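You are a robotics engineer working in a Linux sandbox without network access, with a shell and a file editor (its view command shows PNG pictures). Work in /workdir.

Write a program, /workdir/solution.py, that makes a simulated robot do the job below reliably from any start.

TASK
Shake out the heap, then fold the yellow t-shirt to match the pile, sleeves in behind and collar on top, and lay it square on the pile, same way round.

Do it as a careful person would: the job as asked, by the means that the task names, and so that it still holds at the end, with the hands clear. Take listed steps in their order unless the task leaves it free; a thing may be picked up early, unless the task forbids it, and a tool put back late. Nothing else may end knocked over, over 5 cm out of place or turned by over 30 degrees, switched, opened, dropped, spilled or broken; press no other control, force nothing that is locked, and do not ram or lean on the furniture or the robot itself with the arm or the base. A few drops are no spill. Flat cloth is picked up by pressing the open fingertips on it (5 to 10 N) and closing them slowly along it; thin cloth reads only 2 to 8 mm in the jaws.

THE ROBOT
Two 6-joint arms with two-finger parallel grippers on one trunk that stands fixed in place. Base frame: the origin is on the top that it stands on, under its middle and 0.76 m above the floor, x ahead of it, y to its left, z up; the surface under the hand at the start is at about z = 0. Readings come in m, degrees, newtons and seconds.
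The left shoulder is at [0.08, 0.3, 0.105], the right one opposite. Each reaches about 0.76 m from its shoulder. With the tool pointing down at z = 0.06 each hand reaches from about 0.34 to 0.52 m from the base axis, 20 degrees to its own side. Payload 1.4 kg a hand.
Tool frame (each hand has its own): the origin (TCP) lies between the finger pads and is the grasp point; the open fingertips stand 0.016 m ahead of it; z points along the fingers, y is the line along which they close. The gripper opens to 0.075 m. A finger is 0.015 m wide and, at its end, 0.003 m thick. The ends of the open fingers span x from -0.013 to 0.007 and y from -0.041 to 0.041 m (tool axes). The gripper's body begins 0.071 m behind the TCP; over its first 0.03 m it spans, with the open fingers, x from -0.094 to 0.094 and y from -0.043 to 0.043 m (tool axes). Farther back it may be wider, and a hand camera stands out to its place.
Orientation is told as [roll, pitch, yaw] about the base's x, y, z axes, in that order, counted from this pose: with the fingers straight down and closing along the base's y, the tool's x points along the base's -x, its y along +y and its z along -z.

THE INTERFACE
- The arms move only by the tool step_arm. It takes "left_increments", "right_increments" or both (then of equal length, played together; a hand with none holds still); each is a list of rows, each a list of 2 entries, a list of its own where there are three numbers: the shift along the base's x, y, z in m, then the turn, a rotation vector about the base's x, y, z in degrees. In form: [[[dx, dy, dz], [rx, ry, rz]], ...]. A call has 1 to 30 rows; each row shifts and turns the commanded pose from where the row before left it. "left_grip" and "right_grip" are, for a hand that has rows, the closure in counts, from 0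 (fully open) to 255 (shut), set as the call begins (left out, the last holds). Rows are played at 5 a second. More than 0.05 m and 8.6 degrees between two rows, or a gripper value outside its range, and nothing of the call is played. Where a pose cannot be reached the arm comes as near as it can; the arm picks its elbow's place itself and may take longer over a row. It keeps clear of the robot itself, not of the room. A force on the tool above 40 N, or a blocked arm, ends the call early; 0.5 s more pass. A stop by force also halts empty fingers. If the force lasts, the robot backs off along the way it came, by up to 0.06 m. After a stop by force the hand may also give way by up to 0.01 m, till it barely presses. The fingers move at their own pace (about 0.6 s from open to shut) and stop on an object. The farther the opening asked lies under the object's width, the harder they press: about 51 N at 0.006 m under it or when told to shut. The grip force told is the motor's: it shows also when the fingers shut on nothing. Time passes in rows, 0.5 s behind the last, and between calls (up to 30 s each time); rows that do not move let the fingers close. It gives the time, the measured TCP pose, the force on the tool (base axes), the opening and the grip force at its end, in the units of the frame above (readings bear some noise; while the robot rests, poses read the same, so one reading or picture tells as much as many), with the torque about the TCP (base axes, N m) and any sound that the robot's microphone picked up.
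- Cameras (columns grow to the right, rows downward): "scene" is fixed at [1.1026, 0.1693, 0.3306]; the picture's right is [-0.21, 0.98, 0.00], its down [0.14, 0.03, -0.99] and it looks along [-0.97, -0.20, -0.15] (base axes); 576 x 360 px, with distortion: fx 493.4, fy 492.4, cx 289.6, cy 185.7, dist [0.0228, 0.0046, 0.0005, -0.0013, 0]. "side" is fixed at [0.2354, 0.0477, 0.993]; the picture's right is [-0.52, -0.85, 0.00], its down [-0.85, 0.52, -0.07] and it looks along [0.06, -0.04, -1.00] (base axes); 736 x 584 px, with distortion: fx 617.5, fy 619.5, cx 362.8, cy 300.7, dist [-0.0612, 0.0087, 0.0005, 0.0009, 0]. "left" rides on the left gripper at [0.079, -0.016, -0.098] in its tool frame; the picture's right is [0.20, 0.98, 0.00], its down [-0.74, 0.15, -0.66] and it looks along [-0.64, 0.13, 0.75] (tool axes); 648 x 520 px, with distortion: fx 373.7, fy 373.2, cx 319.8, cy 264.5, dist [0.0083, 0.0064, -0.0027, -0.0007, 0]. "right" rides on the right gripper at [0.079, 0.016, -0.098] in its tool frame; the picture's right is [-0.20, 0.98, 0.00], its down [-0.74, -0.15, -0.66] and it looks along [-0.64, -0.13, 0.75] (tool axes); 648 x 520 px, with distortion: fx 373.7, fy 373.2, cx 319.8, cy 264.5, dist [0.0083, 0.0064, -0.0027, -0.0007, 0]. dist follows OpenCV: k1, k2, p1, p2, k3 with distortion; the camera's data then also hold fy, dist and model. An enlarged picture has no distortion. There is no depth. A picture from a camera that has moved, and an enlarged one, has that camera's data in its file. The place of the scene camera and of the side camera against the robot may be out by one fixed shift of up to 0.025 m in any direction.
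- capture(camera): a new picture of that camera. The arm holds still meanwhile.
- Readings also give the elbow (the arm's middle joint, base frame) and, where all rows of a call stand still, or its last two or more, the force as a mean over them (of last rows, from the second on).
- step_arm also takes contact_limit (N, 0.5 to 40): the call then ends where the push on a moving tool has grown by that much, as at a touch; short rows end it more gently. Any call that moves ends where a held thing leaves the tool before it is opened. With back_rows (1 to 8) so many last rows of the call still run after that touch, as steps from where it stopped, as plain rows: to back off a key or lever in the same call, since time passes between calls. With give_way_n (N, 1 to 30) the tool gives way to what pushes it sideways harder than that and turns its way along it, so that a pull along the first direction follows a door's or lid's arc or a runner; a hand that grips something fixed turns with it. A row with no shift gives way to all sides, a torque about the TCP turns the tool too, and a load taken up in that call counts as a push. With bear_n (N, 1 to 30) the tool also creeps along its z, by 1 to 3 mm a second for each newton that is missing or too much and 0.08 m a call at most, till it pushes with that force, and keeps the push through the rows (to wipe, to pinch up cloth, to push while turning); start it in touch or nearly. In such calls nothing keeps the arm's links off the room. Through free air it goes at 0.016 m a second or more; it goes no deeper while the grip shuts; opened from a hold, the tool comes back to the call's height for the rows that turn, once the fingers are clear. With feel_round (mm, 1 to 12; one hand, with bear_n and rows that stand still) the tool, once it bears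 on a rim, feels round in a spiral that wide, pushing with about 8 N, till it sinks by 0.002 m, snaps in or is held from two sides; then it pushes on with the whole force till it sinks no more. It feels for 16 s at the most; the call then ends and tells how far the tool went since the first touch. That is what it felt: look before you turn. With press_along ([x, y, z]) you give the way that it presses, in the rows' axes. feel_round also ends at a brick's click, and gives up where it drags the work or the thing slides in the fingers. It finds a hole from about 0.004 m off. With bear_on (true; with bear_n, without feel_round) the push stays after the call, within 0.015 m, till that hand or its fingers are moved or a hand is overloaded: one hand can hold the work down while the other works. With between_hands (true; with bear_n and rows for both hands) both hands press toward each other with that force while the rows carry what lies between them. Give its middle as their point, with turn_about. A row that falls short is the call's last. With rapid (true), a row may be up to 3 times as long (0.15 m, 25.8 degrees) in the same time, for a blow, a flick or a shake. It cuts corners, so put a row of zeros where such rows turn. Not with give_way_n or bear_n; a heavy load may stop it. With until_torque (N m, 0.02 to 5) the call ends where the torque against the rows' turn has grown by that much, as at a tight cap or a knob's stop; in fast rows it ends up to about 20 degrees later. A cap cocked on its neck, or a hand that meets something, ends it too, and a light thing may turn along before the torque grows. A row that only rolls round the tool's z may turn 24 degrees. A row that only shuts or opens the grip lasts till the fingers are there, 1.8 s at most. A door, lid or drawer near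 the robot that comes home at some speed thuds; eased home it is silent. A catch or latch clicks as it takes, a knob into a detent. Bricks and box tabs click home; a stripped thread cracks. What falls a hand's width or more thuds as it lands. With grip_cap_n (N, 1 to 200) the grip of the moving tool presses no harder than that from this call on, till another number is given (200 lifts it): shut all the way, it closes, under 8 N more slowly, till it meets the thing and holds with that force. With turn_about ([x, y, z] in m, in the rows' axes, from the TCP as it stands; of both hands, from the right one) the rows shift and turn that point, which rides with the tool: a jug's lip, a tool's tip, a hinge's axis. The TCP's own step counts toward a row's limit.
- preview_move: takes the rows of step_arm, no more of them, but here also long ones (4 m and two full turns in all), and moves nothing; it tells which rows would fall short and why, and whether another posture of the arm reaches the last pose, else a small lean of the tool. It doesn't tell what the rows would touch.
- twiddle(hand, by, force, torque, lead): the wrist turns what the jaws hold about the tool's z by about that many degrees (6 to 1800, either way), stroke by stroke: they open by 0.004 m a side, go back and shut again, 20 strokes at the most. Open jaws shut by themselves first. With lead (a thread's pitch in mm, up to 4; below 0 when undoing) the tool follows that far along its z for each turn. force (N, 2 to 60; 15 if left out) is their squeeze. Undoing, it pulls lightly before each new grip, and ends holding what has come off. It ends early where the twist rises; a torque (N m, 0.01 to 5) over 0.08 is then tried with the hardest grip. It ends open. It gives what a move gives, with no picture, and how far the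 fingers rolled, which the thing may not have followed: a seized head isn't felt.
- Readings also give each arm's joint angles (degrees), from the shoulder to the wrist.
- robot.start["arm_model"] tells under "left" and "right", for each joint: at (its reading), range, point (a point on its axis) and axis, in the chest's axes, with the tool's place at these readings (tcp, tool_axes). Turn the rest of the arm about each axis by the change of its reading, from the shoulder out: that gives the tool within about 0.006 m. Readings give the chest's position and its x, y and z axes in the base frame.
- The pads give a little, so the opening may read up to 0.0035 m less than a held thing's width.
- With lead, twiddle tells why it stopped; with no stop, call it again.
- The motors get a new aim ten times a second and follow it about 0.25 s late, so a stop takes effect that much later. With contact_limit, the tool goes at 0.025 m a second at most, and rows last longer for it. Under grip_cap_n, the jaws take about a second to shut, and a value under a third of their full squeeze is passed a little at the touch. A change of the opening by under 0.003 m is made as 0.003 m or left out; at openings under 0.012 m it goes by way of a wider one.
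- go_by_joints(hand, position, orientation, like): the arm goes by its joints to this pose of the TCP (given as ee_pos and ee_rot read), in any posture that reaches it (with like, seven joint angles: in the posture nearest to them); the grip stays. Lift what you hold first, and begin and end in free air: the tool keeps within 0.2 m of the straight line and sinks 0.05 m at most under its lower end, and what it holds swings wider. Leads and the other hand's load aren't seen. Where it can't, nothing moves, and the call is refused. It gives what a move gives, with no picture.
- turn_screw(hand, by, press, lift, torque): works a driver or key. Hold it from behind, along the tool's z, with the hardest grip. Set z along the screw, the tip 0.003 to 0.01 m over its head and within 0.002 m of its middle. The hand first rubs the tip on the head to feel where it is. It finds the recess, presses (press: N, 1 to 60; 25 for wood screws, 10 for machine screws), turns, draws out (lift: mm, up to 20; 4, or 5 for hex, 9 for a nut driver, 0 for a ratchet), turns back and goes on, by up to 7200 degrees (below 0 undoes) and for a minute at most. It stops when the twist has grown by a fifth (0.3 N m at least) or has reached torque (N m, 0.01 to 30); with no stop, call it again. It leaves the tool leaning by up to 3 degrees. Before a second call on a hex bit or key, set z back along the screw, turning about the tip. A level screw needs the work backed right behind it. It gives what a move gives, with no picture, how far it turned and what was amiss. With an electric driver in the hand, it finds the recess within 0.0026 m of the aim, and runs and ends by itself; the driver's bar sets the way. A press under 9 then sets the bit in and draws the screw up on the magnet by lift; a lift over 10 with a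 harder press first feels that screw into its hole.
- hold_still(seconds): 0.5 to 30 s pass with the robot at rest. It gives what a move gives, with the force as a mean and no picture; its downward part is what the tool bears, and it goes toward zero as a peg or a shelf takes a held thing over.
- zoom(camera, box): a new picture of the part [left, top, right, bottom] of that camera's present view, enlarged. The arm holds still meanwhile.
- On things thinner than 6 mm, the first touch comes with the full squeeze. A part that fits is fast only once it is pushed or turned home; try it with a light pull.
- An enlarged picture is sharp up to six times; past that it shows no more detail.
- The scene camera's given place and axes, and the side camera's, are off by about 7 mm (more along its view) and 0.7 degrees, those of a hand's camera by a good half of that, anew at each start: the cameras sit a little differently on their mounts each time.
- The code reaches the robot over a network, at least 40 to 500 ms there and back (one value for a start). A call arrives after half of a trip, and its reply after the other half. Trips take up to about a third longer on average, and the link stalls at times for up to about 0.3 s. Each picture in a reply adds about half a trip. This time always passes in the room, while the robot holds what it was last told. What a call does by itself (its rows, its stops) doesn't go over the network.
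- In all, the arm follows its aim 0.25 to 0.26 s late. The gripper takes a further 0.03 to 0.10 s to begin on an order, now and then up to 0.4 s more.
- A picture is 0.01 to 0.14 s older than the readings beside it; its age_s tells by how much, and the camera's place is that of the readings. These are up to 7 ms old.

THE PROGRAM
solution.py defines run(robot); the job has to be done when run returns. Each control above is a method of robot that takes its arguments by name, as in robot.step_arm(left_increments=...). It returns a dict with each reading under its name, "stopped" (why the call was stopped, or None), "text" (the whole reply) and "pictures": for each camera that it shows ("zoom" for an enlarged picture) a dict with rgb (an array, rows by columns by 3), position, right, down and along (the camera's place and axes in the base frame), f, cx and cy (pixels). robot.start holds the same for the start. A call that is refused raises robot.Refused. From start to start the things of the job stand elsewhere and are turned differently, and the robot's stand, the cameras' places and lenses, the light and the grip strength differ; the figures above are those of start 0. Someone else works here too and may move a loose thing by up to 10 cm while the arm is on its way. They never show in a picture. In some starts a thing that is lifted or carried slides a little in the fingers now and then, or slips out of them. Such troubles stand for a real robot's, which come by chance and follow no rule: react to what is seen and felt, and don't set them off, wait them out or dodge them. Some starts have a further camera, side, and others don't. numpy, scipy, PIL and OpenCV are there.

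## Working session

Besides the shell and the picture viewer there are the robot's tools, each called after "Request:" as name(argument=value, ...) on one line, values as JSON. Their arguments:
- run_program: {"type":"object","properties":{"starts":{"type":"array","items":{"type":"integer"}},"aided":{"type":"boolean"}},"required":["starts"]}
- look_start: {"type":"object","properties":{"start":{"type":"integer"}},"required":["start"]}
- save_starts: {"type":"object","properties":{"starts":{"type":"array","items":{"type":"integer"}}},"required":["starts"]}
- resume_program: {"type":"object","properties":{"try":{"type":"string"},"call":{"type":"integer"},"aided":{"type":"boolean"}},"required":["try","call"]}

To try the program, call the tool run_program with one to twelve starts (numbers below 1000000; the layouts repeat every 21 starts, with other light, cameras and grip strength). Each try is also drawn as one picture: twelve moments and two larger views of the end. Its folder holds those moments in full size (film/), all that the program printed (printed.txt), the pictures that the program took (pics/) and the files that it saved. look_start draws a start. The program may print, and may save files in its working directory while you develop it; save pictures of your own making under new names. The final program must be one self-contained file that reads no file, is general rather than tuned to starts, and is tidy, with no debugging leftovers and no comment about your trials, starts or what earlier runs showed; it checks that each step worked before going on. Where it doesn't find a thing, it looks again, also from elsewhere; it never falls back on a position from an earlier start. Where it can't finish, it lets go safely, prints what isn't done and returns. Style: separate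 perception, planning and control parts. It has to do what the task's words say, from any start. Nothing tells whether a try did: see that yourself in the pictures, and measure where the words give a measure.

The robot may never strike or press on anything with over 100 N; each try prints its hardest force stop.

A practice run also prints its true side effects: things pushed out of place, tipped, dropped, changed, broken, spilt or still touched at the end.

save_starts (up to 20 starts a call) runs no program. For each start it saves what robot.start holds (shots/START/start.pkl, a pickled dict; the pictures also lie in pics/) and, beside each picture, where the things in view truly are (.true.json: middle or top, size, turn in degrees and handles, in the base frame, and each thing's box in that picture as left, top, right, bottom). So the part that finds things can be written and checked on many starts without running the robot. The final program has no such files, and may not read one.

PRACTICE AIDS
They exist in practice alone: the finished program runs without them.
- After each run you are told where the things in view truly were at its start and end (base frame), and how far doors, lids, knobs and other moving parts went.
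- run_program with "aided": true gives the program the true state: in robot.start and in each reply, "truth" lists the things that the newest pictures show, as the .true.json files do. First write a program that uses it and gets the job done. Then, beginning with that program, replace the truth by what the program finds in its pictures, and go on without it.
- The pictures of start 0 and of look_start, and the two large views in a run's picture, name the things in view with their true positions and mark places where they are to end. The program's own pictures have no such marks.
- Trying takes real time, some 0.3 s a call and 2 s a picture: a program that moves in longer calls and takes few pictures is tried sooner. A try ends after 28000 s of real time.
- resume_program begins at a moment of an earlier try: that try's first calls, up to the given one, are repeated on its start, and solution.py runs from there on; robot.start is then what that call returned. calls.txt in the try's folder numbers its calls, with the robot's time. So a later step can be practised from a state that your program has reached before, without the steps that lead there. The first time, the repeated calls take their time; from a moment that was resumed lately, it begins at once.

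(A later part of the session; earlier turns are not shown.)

```bash
cd /workdir/dev; ls; wc -l src/*.py; cat src/c_planning.py
```

```text
base0.py
base1.py
base2.py
build.py
common.py
crop.py
dry.py
e1.py
e2.py
e40.py
e40b.py
e40c.py
e40d.py
ed.py
endv.py
ex.py
exp7.py
exps
fake.py
fake2.py
fake3.py
fake4.py
fg.py
fit0.py
fit1.py
fit2.py
fit3.py
flats.py
hemlist.py
hv.py
kin0.py
layouts.py
look0.py
maps.py
o1.txt
o2.txt
one.py
out
pinches.py
plib.py
plib2.py
sc.py
shl.py
sn.py
src
src_010
src_020
src_021
src_022
src_024
src_028
src_031
src_033
src_035
src_036
src_038
src_039
stages.py
story.py
t1.py
t10.py
t11.py
t12.py
t13.py
t14.py
t15.py
t16.py
t17.py
t18.py
t19.py
t2.py
t20.py
t21.py
t22.py
t23.py
t3.py
t4.py
t5.py
t6.py
t7.py
t8.py
t9.py
tr0.py
v.py
v2.py
v29.py
v3.py
v36.py
v39.py
v40.py
  223 src/a_geometry.py
  643 src/b_perception.py
  449 src/c_planning.py
  245 src/d_control.py
  163 src/e_job.py
   93 src/z_hooks.py
 1816 total


# ======================================================================================
# Planning
# ======================================================================================
# A waypoint is (x, y, z, heading, tilt, roll) of the fingertips. A leg is one hand's waypoints from
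# its grip to where it lets go; a path is a leg in small steps, with two more before it and after it.

# One pinch with one or both hands and what follows it. aloft: what is done at the paths' top;
# rides: the paths belong to the cloth, and go along if it is found a little off; z: where its edges end;
# thick: the least that the fingers should then hold.
Move = namedtuple("Move", "paths opening aloft rides z thick", defaults=[0])
GO_ON, REST, SHAKE, AIM = range(4)

GRIP, RELEASE = 2, -3                       # where a path takes the cloth and where it lets go
HOVER, ARM_GAP, FEASIBLE = 0.05, 0.03, 9
LAY_X, FAR_REACH = 0.15, 0.757
SHOULDER_RUN = 0.08
ASLANT, SPLAY = 40, 30
TWO_LAYERS = 0.003

# Halving: where the hands take the shirt, and their way down as (u, z, lean).
WAIST, WAIST_HALF, WAIST_BITE = 0.224, 0.112, 0.034
HALVING = ((-0.06, 0.24, 5), (-0.04, 0.205, 10), (0.06, 0.16, 15), (0.15, 0.08, 20), (0.195, 0.035, 25), (0.212, 0.014, 25))

# Wrapping: where the hands take the halved shirt and leave it, and their way down as
# (distance across the pile from where they leave it, height over the pile, lean).
FLANK_U, FLANK_HALF, FLANK_LINE, FLANK_END, FLANK_BITE = 0.1225, 0.07, 0.087, 0.061, 0.06
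WRAPPING = ((-0.05, 0.335, 30), (0.0, 0.27, 30), (0.06, 0.205, 30), (0.16, 0.165, 30), (0.16, 0.135, 30),
            (0.12, 0.095, 30), (0.05, 0.052, 35), (0, 0.028, 35))
AIM_GAIN, AIM_LIMITS = 0.7, np.array([(0.035, 0.025), (0.03, 0.06), (0.03, 0.06)])

# How two hands take an edge of the open shirt. inset: from the given places, toward each other;
# margin: how far within the edge the outer fingertip stands; turn: the heading against the way into
# the cloth; slack: how much nearer the hands then come.
Hold = namedtuple("Hold", "inset opening margin turn slack")
BY_TOP, BY_HEM = Hold(0, 0.04, 0.01, 0, 0.01), Hold(0.018, 0.044, -0.008, 80, -0.004)

COLLAR_FIRST = BODY_FILLING[::3] * (1, 1.2)   # the room that the open shirt needs, from its near edge
HEM_FIRST = (SHIRT_LENGTH, 0) - COLLAR_FIRST


def way(xy, z, heading, tilt=0.0, roll=0.0):
    return vec(xy[0], xy[1], z, heading, tilt, roll)


def waypoint_of(xy, z, turn, heading):
    """The waypoint of a tool that is turned so from straight down, with its heading counted near this one."""
    yaw, pitch, roll = Rotation.from_matrix(turn).as_euler("ZYX", degrees=True)
    return way(xy, z, heading + wrap(yaw - heading), -pitch, roll)


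def pointing(xy, z, toward, lean, heading):
    """The waypoint of a tool with this heading that is then leant toward a direction."""
    return waypoint_of(xy, z, about(2, toward) @ about(1, -lean) @ about(2, heading - toward), heading)


def pose_of(waypoint):
    return Pose(waypoint[:3], attitude(*waypoint[3:]))


def raised(waypoint, by):
    return waypoint + vec(0, 0, by, 0, 0, 0)


def backed(hand, waypoint, up):
    """The waypoint raised, and moved away from the arm's foot if it is close to it."""
    out = max(up - HOVER, 0) * np.clip((0.26 - norm(waypoint[:2] - BASE[hand])) / 0.1, 0, 1)
    return waypoint + way(out * unit(bearing(hand, waypoint)), up, 0)


def withdrawn(hand, waypoint, up):
    """The waypoint raised, and drawn back out of the cloth the way that the fingers lean."""
    return backed(hand, waypoint - way(0.03 * pose_of(waypoint).rot[:2, 2], 0, 0), up)


def heading_for(hand, place, heading):
    """The same heading, counted so that the wrist reaches it without passing its stop."""
    return bearing(hand, place) + wrap(heading - bearing(hand, place))


def level_grip(hand, place, heading, slack, z=0.0, wished_tilt=0.0):
    """The waypoint that sets both fingertips on a place with about this heading, and its cost."""
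    turn, tilt = np.meshgrid(np.arange(-slack, slack + 1, 5), np.arange(-40, 41, 2))
    heading = heading_for(hand, place, heading) + turn
    rot = attitude(heading, tilt)
    cost = (np.abs(tilt - wished_tilt) + 1.2 * np.abs(turn) + 0.1 * np.abs(heading - bearing(hand, place))
            + 25 * sum(strain(hand, at(place, z + up), rot) for up in (0, 0.03)))
    best = np.unravel_index(cost.argmin(), cost.shape)
    return way(place, z, heading[best], tilt[best]), cost[best]


def paced(legs, step):
    """The hands' legs, filled in so that no step is longer than this or turns by much."""
    legs = np.array(list(legs.values()))
    paths = [legs[:, 0]]
    for start, end in zip(legs.swapaxes(0, 1), legs.swapaxes(0, 1)[1:]):
        count = math.ceil(max(norm((end - start)[:, :3]).max() / step, norm((end - start)[:, 3:]).max() / 8, 0.1))
        paths += list(np.linspace(start, end, count + 1)[1:])
    return np.stack(paths, 1)


def trouble(hands, paths, room):
    """For each moment of the hands' paths, how badly the arms are strained, or in each other's or the pile's way."""
    total, arms = 0, []
    for hand, path in zip(hands, paths):
        tip, rot = path[..., :3], attitude(*np.moveaxis(path[..., 3:], -1, 0))
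        arms.append(balls(hand, tip, rot))
        stretched = np.interp(tip[..., 2], (0.02, 0.08), (44, 28)) - joints_for(hand, tip, rot)[0][..., 2]
        gripper, radii = arms[-1][..., -len(ARM_BALLS[-1]):, :], BALL_RADII[-len(ARM_BALLS[-1]):]
        on_pile = np.minimum(0.015 - sample(room.pile, gripper[..., :2]), PILE_TOP - gripper[..., 2]) + radii
        total = (total + strain(hand, tip, rot) ** 2 + np.maximum(stretched / 2, 0) ** 2
                 + (np.maximum(200 * on_pile, 0) ** 2).sum(-1))
    if len(arms) == 2:
        gaps = norm(arms[0][..., None, :] - arms[1][..., None, :, :]) - BALL_RADII[:, None] - BALL_RADII
        total = total + (np.maximum(300 * (ARM_GAP - gaps), 0) ** 2
                         + np.maximum(60 * (2 * ARM_GAP - gaps), 0) ** 2).sum((-1, -2))
    return total


def suited(legs, step, room, slack=8):
    """Paths along the legs, with the tools turned and leant as little as keeps them out of trouble, and
    what that costs. The fingertips stay level at the grip, and turn there by about the slack at most."""
    wished = np.array([[backed(hand, path[0], 0.13), backed(hand, path[0], HOVER), *path,
                        withdrawn(hand, path[-1], 0.04), withdrawn(hand, path[-1], 0.11)]
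                       for hand, path in zip(legs, paced(legs, step))])
    hands, count = wished.shape[:2]
    weights = np.tile((0.03, 0.02, 0.02), (count, 1))
    weights[GRIP] = 1.5 / slack, 0.03, 2
    probes = np.vstack([np.zeros(3 * hands), 0.05 * np.eye(3 * hands)]).reshape(-1, hands, 1, 3).swapaxes(0, 1)

    def changed(turns):
        return np.concatenate([np.zeros_like(turns), turns], -1)

    def cost(x):
        turns = x.reshape(hands, count, 3)
        troubles = trouble(legs, wished[:, None] + changed(turns[:, None] + probes), room)
        slope = (troubles[1:] - troubles[0]).reshape(hands, 3, count).swapaxes(1, 2) / 0.05
        bend = np.diff(turns, axis=1)
        return (troubles[0].sum() + ((weights * turns) ** 2).sum() + 0.02 * (bend ** 2).sum(),
                (slope + 2 * weights ** 2 * turns - 0.04 * np.diff(bend, axis=1, prepend=0, append=0)).ravel())

    size = hands * count * 3
    best = optimize.minimize(cost, np.zeros(size), jac=True, method="L-BFGS-B", bounds=[(-80, 80)] * size,
                             options={"maxiter": 80, "ftol": 1e-4})
    paths = wished + changed(best.x.reshape(hands, count, 3))
    return dict(zip(legs, paths)), best.fun / count + math.sqrt(trouble(legs, paths, room).max())


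def best_paths(options, step, room, slack=8):
    """The paths for the best of some (cost, legs), or None if the arms can follow none of them."""
    best = (math.inf, None)
    for cost, legs in sorted(options, key=lambda option: option[0]):
        if cost + 2.5 < best[0]:
            paths, effort = suited(legs, step, room, slack)
            if effort < FEASIBLE and cost + effort < best[0]:
                best = (cost + effort, paths)
    return best[1]


def standing_by(hand, path):
    """A pose in which an idle hand keeps clear of the other arm on its path."""
    other = balls(OTHER_HAND[hand], path[:, :3], attitude(*path[:, 3:].T))
    poses = [links(hand, LOOK_JOINTS[hand] + (SIDE[hand] * out, 0, -up, 0, 0, 0))[-1] for out, up in ((0, 0), (10, 35))]
    return max(poses, key=lambda pose: min(clearance(balls(hand, *pose), other).min(), 0.08))


def viewpoint(hand, target, distance):
    """A pose from which the hand's camera looks as steeply as it can at a point, between the fingers."""
    heading, spin, slant = (g.ravel() for g in np.meshgrid(np.arange(0, 360, 10), np.arange(-180, 180, 15),
                                                           np.arange(0, 51, 5)))
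    rots = about(2, heading) @ about(1, -slant) @ about(2, spin) @ attitude(0, -CAMERA_SLANT)
    sight = rots @ about(1, -CAMERA_SLANT) @ vec(0, 0, 1)
    tips = target - distance * sight - rots @ CAMERA
    q = joints_for(hand, tips, rots)[0]
    cost = (slant + 25 * strain(hand, tips, rots, 0.11) + 0.05 * np.abs(q - LOOK_JOINTS[hand]).sum(1)
            + 1000 * np.maximum(0.11 - tips[:, 2], 0))
    return Pose(tips[cost.argmin()], rots[cost.argmin()]), cost.min()


def awkward(hand, places):
    """How badly a hand gets at places on the table: too near its foot or the post, or too far."""
    reach = norm(places - BASE[hand])
    return ((np.maximum(0.2 - reach, 0) / 0.02) ** 2 + (np.maximum(reach - 0.56, 0) / 0.06) ** 2
            + (np.maximum(0.18 - norm(places - POST), 0) / 0.02) ** 2)


def roomiest(room, footprint, wished, handled):
    """The frame near the wished one in which a footprint lies best on the free table, with the
    places that the hands must get at (hand, u, t) clear of the pile and well in reach."""
    best = (math.inf, wished)
    shifts = np.stack(np.meshgrid(np.arange(-0.06, 0.061, 0.01), np.arange(-0.16, 0.161, 0.01)), -1).reshape(-1, 2)
    for turn in range(-30, 31, 3):
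        frame = Frame(wished.origin, wished.angle + turn)
        cost = 10 * room.hazard(frame.world(footprint) + shifts[:, None]).mean(1)
        cost += (turn / 45) ** 2 + ((shifts / (0.08, 0.2)) ** 2).sum(1)
        for hand, *place in handled:
            places = frame.world(place) + shifts
            cost += awkward(hand, places) + room.cramped(places)
        if cost.min() < best[0]:
            best = (cost.min(), Frame(frame.origin + shifts[cost.argmin()], frame.angle))
    return best[1]


def bite(scene, place, heading, opening, room=None, margin=0.01):
    """The place nearest to this one where both open fingertips stand on the cloth by the margin, and
    on the room's free table if that is given."""
    places = place + (np.moveaxis(np.indices((61, 61)), 0, -1).reshape(-1, 2) - 30) * CELL
    depth = np.minimum(*(sample(scene.depth, places + side * opening / 2 * unit(heading + 90)) for side in (1, -1)))
    cost = norm(places - place) + 5 * np.maximum(margin - depth, 0)
    return places[(cost + (~room.free(places) if room else 0)).argmin()]


def plan_draw(scene, room, favoured):
    """Lifts the shirt by a corner and draws it out across the table, which bares its shoulders."""
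    strip = filling([(0, -0.06), (0.1, -0.08), (0.47, -0.08), (0.47, 0.09), (0.1, 0.09), (0, 0.03)], 0.02)
    lay = roomiest(room, strip, Frame((0.32, -0.235), 90), [("right", 0, 0), ("right", 0.1, 0.06), ("left", 0.37, 0.06)])
    middle, top, near, end = lay.world([(0.3, 0), (0.46, 0), (0.05, 0), (0, 0)])
    options = []
    for corner in corners_of(scene):
        along, across = sorted(corner.edges, key=lambda e: abs(wrap(e - angle_of(scene.centre - corner.place))))
        place = corner.place + 0.015 * unit(along) + 0.022 * unit(across)
        if not (room.ground(place) or room.free(place[None])[0]):
            continue
        for hand, turn in (("right", 0), ("left", 180)):
            grip, cost = level_grip(hand, place, along + turn, 40, room.ground(place))
            heading = heading_for(hand, end, lay.angle + turn)
            leg = [grip, raised(grip, 0.025), way((place + middle) / 2, 0.3, (grip[3] + heading) / 2)]
            leg += [pointing(xy, highest(hand, xy, z), bearing(hand, xy), 84, heading) for xy, z in ((middle, 0.55), (top, 0.5))]
            leg += [way(near, 0.07, heading), way(end, 0.015, heading)]
            merit = corner.merit + (place - scene.centre) @ favoured - cost / 150 - 0.2 * (hand == "left")
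            options.append((-10 * merit, {hand: leg}))
    paths = best_paths(options, 0.049, room, 20)
    return paths and Move(paths, 0.04, GO_ON, False, CLOTH_Z)


def shoulder_edges(scene, collar):
    """A place on each shoulder's edge: left and right, looking into the cloth."""
    return np.array([border_place(scene, collar.frame.world((0, side * 0.05)), side * collar.frame.axes[1], SHOULDER_RUN)
                     for side in (1, -1)])


def flank_edges(scene, collar):
    """For each side of a shirt that lies at full length, its shoulder's end and its hem's corner."""
    border = collar.frame.local(scene.border)
    return [scene.border[[norm(border - (0.05, side * 0.16)).argmin(), (border @ (1, side)).argmax()]] for side in (1, -1)]


def end_edges(scene, room):
    """Places near the two ends of the shirt's near edge, where its sleeves lie once it is drawn out."""
    border = scene.border[room.free(scene.border)]
    return [border_place(scene, border[(border @ (-0.7, side)).argmax()], vec(-0.5, -side), 0.035) for side in (1, -1)]


def edge_grips(scene, room, edges, hold, least):
    """The two hands' grips at places of the shirt's edge, the left hand's and the right one's, and half
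    the distance at which they then hold it. None if they cannot get at them or that is under the least."""
    across = angle_of(edges[0] - edges[1]) - 90
    grips = {}
    for hand, edge in zip(HANDS, edges):
        edge = edge + hold.inset * unit(across - SIDE[hand] * 90)
        heading = level_grip(hand, edge, across - SIDE[hand] * hold.turn, 60)[0][3]
        grips[hand] = level_grip(hand, bite(scene, edge, heading, hold.opening, room, hold.margin), heading, 10)[0]
    half = (norm(grips["left"][:2] - grips["right"][:2]) - hold.slack) / 2
    if half < least or abs(wrap(across)) > 125 or not room.free([grip[:2] for grip in grips.values()]).all():
        return None
    return grips, half


def below_collar(half):
    """How far below the collar's tips hands hold the top edge, at this distance from its middle."""
    return 0.014 + np.interp(half, *np.array(TOP_EDGE + SLEEVE[1:3]).T[::-1])


def station(lay, half, choose, radius):
    """Where along a frame the least, the mean or the most of the hands' reaches, as chosen, is the radius."""
    return min(np.arange(0.1, 0.65, 0.005), key=lambda u: abs(
        choose([norm(lay.world((u, SIDE[hand] * half)) - BASE[hand]) for hand in HANDS]) - radius))


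def plan_shake(scene, room, edges, hold):
    """Lifts the shirt by two places of its top edge or its hem, shakes it out and draws it onto the
    table toward the robot. None if the hands cannot get at the places."""
    found = edge_grips(scene, room, edges, hold, 0.098)
    if found is None:
        return None
    grips, half = found
    if hold == BY_HEM:
        depth, footprint, later, last_leans = 0.012, HEM_FIRST, (0.4, 0.085), (15, 15)
    else:
        depth, footprint, later, last_leans = below_collar(half), COLLAR_FIRST, (0.42, 0.13), (6, -15)
    handled = [(hand, u, SIDE[hand] * t) for hand in HANDS for u, t in ((depth, half), (WAIST, 0.1), later)]
    lay = roomiest(room, footprint, Frame((LAY_X, 0), 0), handled)
    hanging = SHIRT_LENGTH - depth + 0.025
    aloft = station(lay, half, min, 0.37)
    far = station(lay, half, max, SHOULDER[0] + math.sqrt((FULL_REACH - 0.015) ** 2 - (hanging - SHOULDER[1]) ** 2))
    stations = ((aloft - 0.03, 0.25, 35), (aloft, 0.5, 84), (far, hanging, 84), (depth + 0.13, 0.13, last_leans[0]),
                (depth + 0.025, 0.065, last_leans[1]), (depth, 0.014, last_leans[1]))
    legs = {hand: [grip, raised(grip, 0.025)]
            + [pointing(lay.world((u, SIDE[hand] * half)), z, lay.angle, lean, lay.angle - SIDE[hand] * hold.turn)
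               for u, z, lean in stations] for hand, grip in grips.items()}
    paths = best_paths([(0, legs)], 0.047, room, 20)
    return paths and Move(paths, hold.opening, SHAKE, False, CLOTH_Z)


def reaching(hand, place, z, heading, lean):
    """The waypoint of a tool with this heading that leans as wished (a vector on the table, in
    degrees), and besides away from the arm's foot by as much as the arm needs to get there."""
    leans = lean + np.arange(0, 130, 4)[:, None] * unit(bearing(hand, place))
    toward, amount = np.degrees(np.arctan2(leans[:, 1], leans[:, 0])), np.minimum(norm(leans), 84)
    q = joints_for(hand, at(place, z), about(2, toward) @ about(1, -amount) @ attitude(heading - toward))[0]
    best = (np.minimum(q[:, 2], 42) + np.minimum(80 - np.abs(q[:, 3]), 0) - 0.01 * np.arange(len(leans))).argmax()
    return pointing(place, z, toward[best], amount[best], heading)


def between(start, end):
    """Frames from one to another, both included, that turn by little from each to the next."""
    twist = wrap(end.angle - start.angle)
    return [Frame(start.origin + share * (end.origin - start.origin), start.angle + share * twist)
            for share in np.linspace(0, 1, 2 + int(abs(twist) / 30))]


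def within_reach(places, z, back):
    """The shift that keeps both hands' places at a height from being too near their arms' feet or too
    far. Low down they only give way in the direction back, and rise so as to draw the cloth no less far."""
    nearest = np.interp(z, (0.25, 0.32, 0.38), (0.17, 0.21, 0.225))
    farthest = SHOULDER[0] + math.sqrt(FAR_REACH ** 2 - (z - SHOULDER[1]) ** 2)
    shift = np.zeros(2)
    for hand in 4 * HANDS * int(z > 0.12):
        reach = norm(places[hand] + shift - BASE[hand])
        outward = unit(bearing(hand, places[hand] + shift))
        shift += (np.clip(reach, nearest, farthest) - reach) * outward if z > 0.25 else (
            back * max(reach - farthest, 0) * max(-outward @ back, 0))
    return at(shift, norm(shift) * np.interp(z, (0.17, 0.2, 0.25, 0.3), (0, 0.5, 0.5, 0)))


def plan_pair(room, source, half, stations):
    """Paths that take the cloth at two places abreast of a frame, so far from its middle line, and bring
    that frame through stations: (frame, height, the fingers' lean toward its back). None if the arms cannot."""
    if not room.free(source.world([(0, half), (0, -half)])).all():
        return None
    splay = SPLAY * (0.13 - half) / 0.085

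    def leg(hand, side, turn):
        def places(frame):
            return {hand: frame.world((0, side * half)), OTHER_HAND[hand]: frame.world((0, -side * half))}

        heading = heading_for(hand, places(source)[hand], source.angle + turn)
        onward = []
        for frame, z, lean in stations:
            tip = at(places(frame)[hand], z) + within_reach(places(frame), z, frame.axes[0])
            onward.append(reaching(hand, tip[:2], tip[2], heading + wrap(frame.angle - source.angle),
                                   vec(-lean, -side * splay) @ frame.axes))
        grip = level_grip(hand, places(source)[hand], heading, 15, 0, np.clip(onward[0][4], -30, 30))[0]
        return np.array([grip, raised(grip, 0.025)] + onward)

    options = []
    for side in (1, -1):
        for legs in itertools.product(*([leg(hand, side * SIDE[hand], turn) for turn in (90, -90)] for hand in HANDS)):
            options.append((np.sqrt(trouble(HANDS, np.array(legs), room)).mean(), dict(zip(HANDS, legs))))
    options.sort(key=lambda option: option[0])
    return best_paths([(0, legs) for rough, legs in options[:3] if rough < min(options[0][0] + 30, 60)], 0.035, room, 12)


def plan_halve(room, laid, goal):
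    """Takes the open shirt at two places across its middle, lifts it till both halves hang, and draws it
    down onto the table, ends first, so that it lies at the goal with its lower half behind."""
    source = laid.frame.ahead(WAIST)
    stations = [(source.ahead(-0.05), 0.11, 0)]
    stations += [(frame, HALVING[0][1], 5) for frame in between(source.ahead(-0.15), goal.ahead(HALVING[0][0]))]
    stations += [(goal.ahead(u), z, lean) for u, z, lean in HALVING[1:]]
    halves = np.arange(min(WAIST_HALF, laid.waist - 0.022), 0.06, -0.005)
    half = next((t for t in halves if room.free(source.world([(0, t), (0, -t)])).all()), 0.06)
    paths = plan_pair(room, source, half, stations)
    return paths and Move(paths, WAIST_BITE, REST, True, HALVED_Z)


def flank(frame, side, t):
    """The frame on a halved shirt's side fold, so far from its middle line, that looks outward."""
    return Frame(frame.world((FLANK_U, side * t)), frame.angle + side * 90)


def near_side(pile):
    """The side of the pile that faces the robot."""
    return min((1, -1), key=lambda side: norm(flank(pile, side, 0.1).origin))


def plan_wrap(room, halved, pile):
    """Takes the halved shirt on the line of one side's fold and lifts it till it hangs. Lays the other
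    side on the pile, the body back over that, and the held side behind the body as it comes down."""
    source, goal = flank(halved.frame, near_side(pile), FLANK_LINE), flank(pile, near_side(pile), FLANK_END)
    stations = [(source.ahead(-0.05), 0.11, 0), (source.ahead(-0.12), 0.26, 10)]
    stations += [(frame, PILE_TOP + WRAPPING[0][1], WRAPPING[0][2])
                 for frame in between(source.ahead(-0.14), goal.ahead(-WRAPPING[0][0]))]
    stations += [(goal.ahead(-d), PILE_TOP + z, lean) for d, z, lean in WRAPPING[1:]]
    paths = plan_pair(room, source, FLANK_HALF, stations)
    return paths and Move(paths, FLANK_BITE, AIM, False, PILE_TOP + FOLDED_Z, TWO_LAYERS)


def halves_of(*edges):
    """The mean of what is seen in each half of some edges. The other half's stands in for a hidden one."""
    seen = [half[np.isfinite(half)] for half in np.split(np.array(edges), 2, axis=1)]
    return vec(*(half.mean() if len(half) > 2 else np.concatenate(seen + [[0]]).mean() for half in seen))


def corrected(aim, overhangs):
    """The aim for laying the shirt once more, after it came down with these overhangs. An aim is three
    shifts (along the pile, toward the near side): of the whole way down, and of its upper part alone
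    for the hand at the collar's end and for the one at the crease."""
    far_ahead, near_ahead = halves_of(overhangs.crease, overhangs.crease, -overhangs.collar)
    whole = vec(-near_ahead, -overhangs.neck)
    across = 2 * (halves_of(overhangs.far) - whole[1])
    across = across.mean() + np.clip(across - across.mean(), -0.012, 0.012)
    change = np.vstack([whole, np.c_[[2 * (near_ahead - far_ahead)] * 2, across]])
    return np.clip(aim + AIM_GAIN * change, -AIM_LIMITS, AIM_LIMITS)


def aimed(paths, room, pile, aim):
    """The hands' way down onto the pile, shifted by as much of an aim as the arms allow."""
    axes, planned = pile.axes * [[1], [near_side(pile)]], np.array(list(paths.values()))
    shifts = np.zeros_like(planned)
    for path, shift in zip(planned, shifts):
        upper = np.interp(path[:, 2] - PILE_TOP, (0.06, 0.13), (0, 1))[:, None]
        shift[:, :2] = (aim[0] + upper * aim[2 if pile.local(path[-1, :2])[0] > FLANK_U else 1]) @ axes
    for i, tips in enumerate((planned + shifts).swapaxes(0, 1)):
        shifts[:, i, :3] += within_reach(dict(zip(paths, tips[:, :2])), tips[0, 2], axes[1])
    shares = np.linspace(1, 0, 5)
    troubles = trouble(paths, planned[:, None] + shares[:, None, None] * shifts[:, None], room)
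    share = ndimage.minimum_filter1d(shares[(troubles < troubles[-1] + 20).argmax(0)], 3)
    return dict(zip(paths, planned + share[:, None] * shifts))


def parted(paths):
    """The hands' paths up to the end of their highest stretch, and from there on."""
    heights = next(iter(paths.values()))[:, 2]
    top = np.flatnonzero(heights > heights.max() - 0.001)[-1]
    return ({hand: path[part] for hand, path in paths.items()} for part in (slice(top + 1), slice(top, None)))


def backward(paths):
    return {hand: path[-2::-1] for hand, path in paths.items()}


def halving_place(room, laid):
    """A frame for the halved shirt on the table, aslant so that the hands get at either side's fold."""
    angle = 180 - ASLANT if abs(wrap(laid.frame.angle)) > 90 else ASLANT
    footprint = filling(mirrored([(0, 0.1), (0.05, 0.2), (FOLDED_LENGTH, 0.17)]), 0.02)
    handled = [(hand, FLANK_U + end * FLANK_HALF, side * FLANK_LINE) for hand in HANDS for side in (1, -1) for end in (1, -1)]
    return roomiest(room, footprint, Frame((0.36, 0), angle).ahead(-0.12), handled)
```

```bash
cd /workdir/dev; cat src/e_job.py; cat exps/w2.py
```

```text
# ======================================================================================
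# The job
# ======================================================================================

PATIENCE, TIME_LIMIT = 520, 760             # till when a poor fold is done over, and till when anything is
SMOOTH = 0.14
LAY_BARS = (0.55, 0.65, 0.75, 0.85, 0.95, 1.1)   # how square the shirt must lie to be let go, try by try


def facing(places, turned_over):
    """Two places of an edge, left and right as one looks into the cloth, in the order for the left hand
    and the right one: so that the shirt is turned over or not, or as they are nearest if that is None."""
    if turned_over is None:
        turned_over = places[0][1] < places[1][1]
    return places[::-1] if turned_over else places


class Job:
    def __init__(self, robot):
        self.arms = Arms(robot)
        self.eyes = Eyes(robot, self.arms)
        self.room = self.eyes.room
        self.history = ["heap"]
        self.scene = self.halving_goal = self.pile = None
        self.looked_again = False

    def patient(self):
        return self.arms.time() < PATIENCE

    def take(self, move):
        """Pinches the cloth at the move's grips, as the hands' cameras correct them. Gives the paths on
        which to carry it, or None if it is not in the hands."""
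        arms, hands = self.arms, list(move.paths)
        if not arms.hover(move.paths, move.opening):
            return None
        offsets = self.eyes.offsets(self.scene, {hand: path[GRIP, :2] for hand, path in move.paths.items()})
        self.looked_again = offsets is None and not self.looked_again
        if self.looked_again:
            return None
        offsets = offsets or {hand: np.zeros(2) for hand in hands}
        grips = {hand: path[GRIP] + way(offsets[hand], 0, 0) for hand, path in move.paths.items()}
        arms.pinch(grips, LIGHT)
        if not arms.holding(hands, move.thick):
            missed = {hand: grips[hand] + way(0.01 * inward_at(self.scene, move.paths[hand][GRIP, :2]), 0, 0)
                      for hand in hands if not arms.holding([hand], move.thick)}
            arms.play({hand: [pose_of(raised(grip, 0.03))] for hand, grip in missed.items()}, move.opening + 0.01, pause=2)
            arms.pinch(missed, FIRM)
        if not arms.holding(hands):
            arms.release({hand: path[GRIP::-1] for hand, path in move.paths.items()}, move.opening)
            return None
        sags = {hand: np.clip(arms.pose(hand).tip[2] - grip[2] - 0.006, -0.005, 0.01) for hand, grip in grips.items()}
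        return {hand: path[GRIP + 1:RELEASE + 1] + move.rides * way(offsets[hand], sags[hand], 0)
                for hand, path in move.paths.items()}

    def lay_square(self, down):
        """Lays the hanging shirt on the pile, and lifts it and lays it again till it lies square. False
        if it does not, with the hands up again."""
        aim = np.zeros((3, 2))
        for bar in LAY_BARS:
            paths = aimed(down, self.room, self.pile, aim)
            held = self.arms.carry(paths)
            overhangs = find_overhangs(self.eyes.glance(PILE_TOP + FOLDED_Z), self.pile, near_side(self.pile))
            if worst_of(overhangs) < bar and held or bar == LAY_BARS[-1] and not self.patient():
                return True
            if not self.arms.carry(backward(paths)):
                break
            aim = corrected(aim, overhangs)
        return False

    def perform(self, name, move):
        """Carries out a move and looks at what came of it; False if the cloth was not taken."""
        arms, paths = self.arms, self.take(move)
        if paths is None:
            self.scene = self.eyes.look(self.scene.z)
            return False
        up, down = parted(paths)
        exits, z = {hand: path[RELEASE:] for hand, path in move.paths.items()}, move.z
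        if move.aloft == GO_ON:
            arms.carry(paths)
        elif move.aloft != AIM:
            if arms.carry(up) and move.aloft == SHAKE:
                arms.shake(list(paths))
            arms.carry(down)
        elif not (arms.carry(up) and self.lay_square(down)):
            arms.carry(backward(up))
            exits, z = {hand: path[GRIP::-1] for hand, path in move.paths.items()}, HALVED_Z
        arms.release(exits, move.opening)
        self.history.append(name)
        self.eyes.shirt_place = (self.eyes.shirt_place + np.mean([path[0, :2] for path in exits.values()], 0)) / 2
        self.scene = self.eyes.look(z)
        return True

    def spreading_moves(self, collar):
        """The moves that may get the shirt flatter, most promising first, each with its name."""
        scene, room, history = self.scene, self.room, self.history
        collar_shows = collar.merit > COLLAR_SHOWS and history[-1] != "heap"
        back_up = collar.front < FRONT_SHOWS if collar_shows else None
        edges = find_edges(scene, collar) if scene.area > 0.075 else []
        if history[-1] == "draw":
            yield "ends", plan_shake(scene, room, end_edges(scene, room), BY_TOP)
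        if edges and edges[0].merit > HEM_SHOWS and history[-2:] != ["hem"] * 2:
            yield "hem", plan_shake(scene, room, facing(edges[0].ends, back_up), BY_HEM)
            if back_up:
                for side in flank_edges(scene, collar):
                    yield "flank", plan_shake(scene, room, facing(side, None), BY_HEM)
        if collar_shows and "shoulders" not in history[-2:]:
            yield "shoulders", plan_shake(scene, room, facing(shoulder_edges(scene, collar), None), BY_TOP)
        if "edge" not in history[-2:]:
            for edge in edges[:2]:
                yield "edge", plan_shake(scene, room, facing(edge.ends, None), BY_HEM)

    def lies_open(self, collar):
        """The shirt as it lies, if it is shaken out, front up and smooth enough to fold; else None."""
        if self.history[-1] == "heap" or collar.merit < COLLAR_SHOWS or collar.front < FRONT_SHOWS:
            return None
        laid = find_laid(self.scene, collar)
        smooth = laid.rumpled < SMOOTH + 0.02 * self.history[-5:].count("hem")
        return laid if smooth and laid.whole > 0.94 and laid.length > 0.37 and laid.waist > 0.105 else None

    def moves(self):
        """The moves that may bring the job on from how the shirt lies, best first, each with its name."""
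        scene, room, last = self.scene, self.room, self.history[-1]
        if last == "halve":
            halved = find_halved(scene, self.halving_goal.angle)
            if well_halved(halved) or not self.patient():
                self.pile = self.eyes.find_pile(scene)
                yield "wrap", plan_wrap(room, halved, self.pile)
        elif last != "wrap":
            collar = find_collar(scene)
            laid = self.lies_open(collar)
            if laid:
                self.halving_goal = halving_place(room, laid)
                yield "halve", plan_halve(room, laid, self.halving_goal)
            yield from self.spreading_moves(collar)
        yield "draw", plan_draw(scene, room, vec(*{"heap": (0, 0), "draw": (-4, 5)}.get(last, (-4, -5))))

    def done(self):
        """Whether the shirt lies neatly folded and square on the pile."""
        if self.history[-1] != "wrap" or self.scene.z < PILE_TOP:
            return False
        package = find_package(self.scene, self.pile.angle)
        return untidiness(package) < 1 and off_square(self.scene, package, self.pile) < 1

    def do(self):
        self.scene, misses = self.eyes.look(survey=True), 0
        while not self.done():
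            if self.arms.time() > (PATIENCE if self.history[-1] == "wrap" else TIME_LIMIT):
                raise Unfinished("the t-shirt does not lie neatly on the pile")
            moves = (option for option in self.moves() if option[1])
            choice = next(itertools.islice(moves, misses // 2, None), None)
            if choice is None and not misses:
                raise Unfinished("the hands cannot get at the t-shirt")
            misses = 0 if choice is None or self.perform(*choice) else misses + 1


def run(robot):
    job = Job(robot)
    try:
        job.do()
    except Unfinished as reason:
        print("Not done:", reason)
ALOFT_MAX=0; PRE_SCENE=False; PAT=True; STOP=True
def snap(spy,cam,point,radius,name):
    if cam not in spy.start['pictures']: return
    p=spy.start['pictures'][cam]; d=np.asarray(point)-p['position']; z=d@p['along']; c=np.array([d@p['right'],d@p['down']])*p['f']/z+(p['cx'],p['cy']); r=radius*p['f']/z
    H,W=p['rgb'].shape[:2]; r=min(r,H/2-1); c=np.clip(c,r,(W-r-1,H-r-1))
    try: z=spy.r.zoom(camera=cam,box=[int(c[0]-r),int(c[1]-r),int(c[0]+r),int(c[1]+r)])['pictures']['zoom']['rgb']; spy.n+=1
    except Exception as e: print('no zoom',repr(e)[:200]); return
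    cv2.imwrite('snap_%03d_%s.png'%(spy.n,name),z[...,::-1])
JOB=[None]
_gl=Eyes.glance
def _gl2(self,z):
    sc=_gl(self,z); spy=self.robot
    if z>PILE_TOP and sc.views:
        v=sc.views[0]; cv2.imwrite('hold_%03d.png'%spy.n,v.laid(v.rgb,z,True)[...,::-1]); np.savez_compressed('hlab_%03d.npz'%spy.n,labels=sc.labels,z=z); y=spy.truth.get('yellow t-shirt')
        print('    HOLD',spy.n,_r(JOB[0].pile),y and (y['top_z'],y['centre'],y['neck'],y['own_corners']))
        snap(spy,'scene',at(JOB[0].pile.world(FOLDED_MIDDLE),0.06),0.17,'hold')
        if HANDPICS:
            for h in HANDS: spy.capture(h)
    return sc
Eyes.glance=_gl2; HANDPICS=False
_ls=Job.lay_square
def _ls2(self,down):
    global MAX_T
    if STOP: MAX_T=1e9
    return _ls(self,down)
Job.lay_square=_ls2
def _ends(job,name):
    for cam in ('side','scene'): snap(job.eyes.robot,cam,at(job.pile.world(FOLDED_MIDDLE),0.05),0.17,name)
    worst_of(find_overhangs(job.scene,job.pile,near_side(job.pile)))
_done=Job.done
def _done2(self):
    JOB[0]=self; r=_done(self)
    if self.history[-1]=='wrap':
        print('    DONE',r); _ends(self,'end')
        if PAT and self.scene.z>PILE_TOP:
            F=self.pile; hand=min(HANDS,key=lambda h:norm(F.world(FOLDED_MIDDLE)-BASE[h])); ways=[]
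            for ut in ((0.07,-0.06),(0.16,-0.06),(0.16,0),(0.07,0),(0.07,0.06),(0.16,0.06)):
                p=F.world(ut); b=bearing(hand,p); far=norm(p-BASE[hand])
                if far>0.7 or far<0.2: continue
                h=b if far>0.5 else b+wrap(2*(F.angle+90-b))/2; w=reaching(hand,p,0.058,h,np.zeros(2)); ways+=[raised(w,0.055),raised(w,0.02),w,w,raised(w,0.055)]
            if ways:
                self.arms.travel({hand:[leant(hand,*pose_of(raised(ways[0],0.05)))]},0.07); self.arms.play({hand:[leant(hand,*pose_of(w)) for w in ways+[raised(ways[-1],0.05)]]})
                self.scene=self.eyes.look(self.scene.z); print('    PATTED',_done(self)); _ends(self,'pat')
        return r or STOP
    return r
Job.done=_done2
MAX_T=160; LAY_BARS=(0.45,0.55,0.7,9)
```

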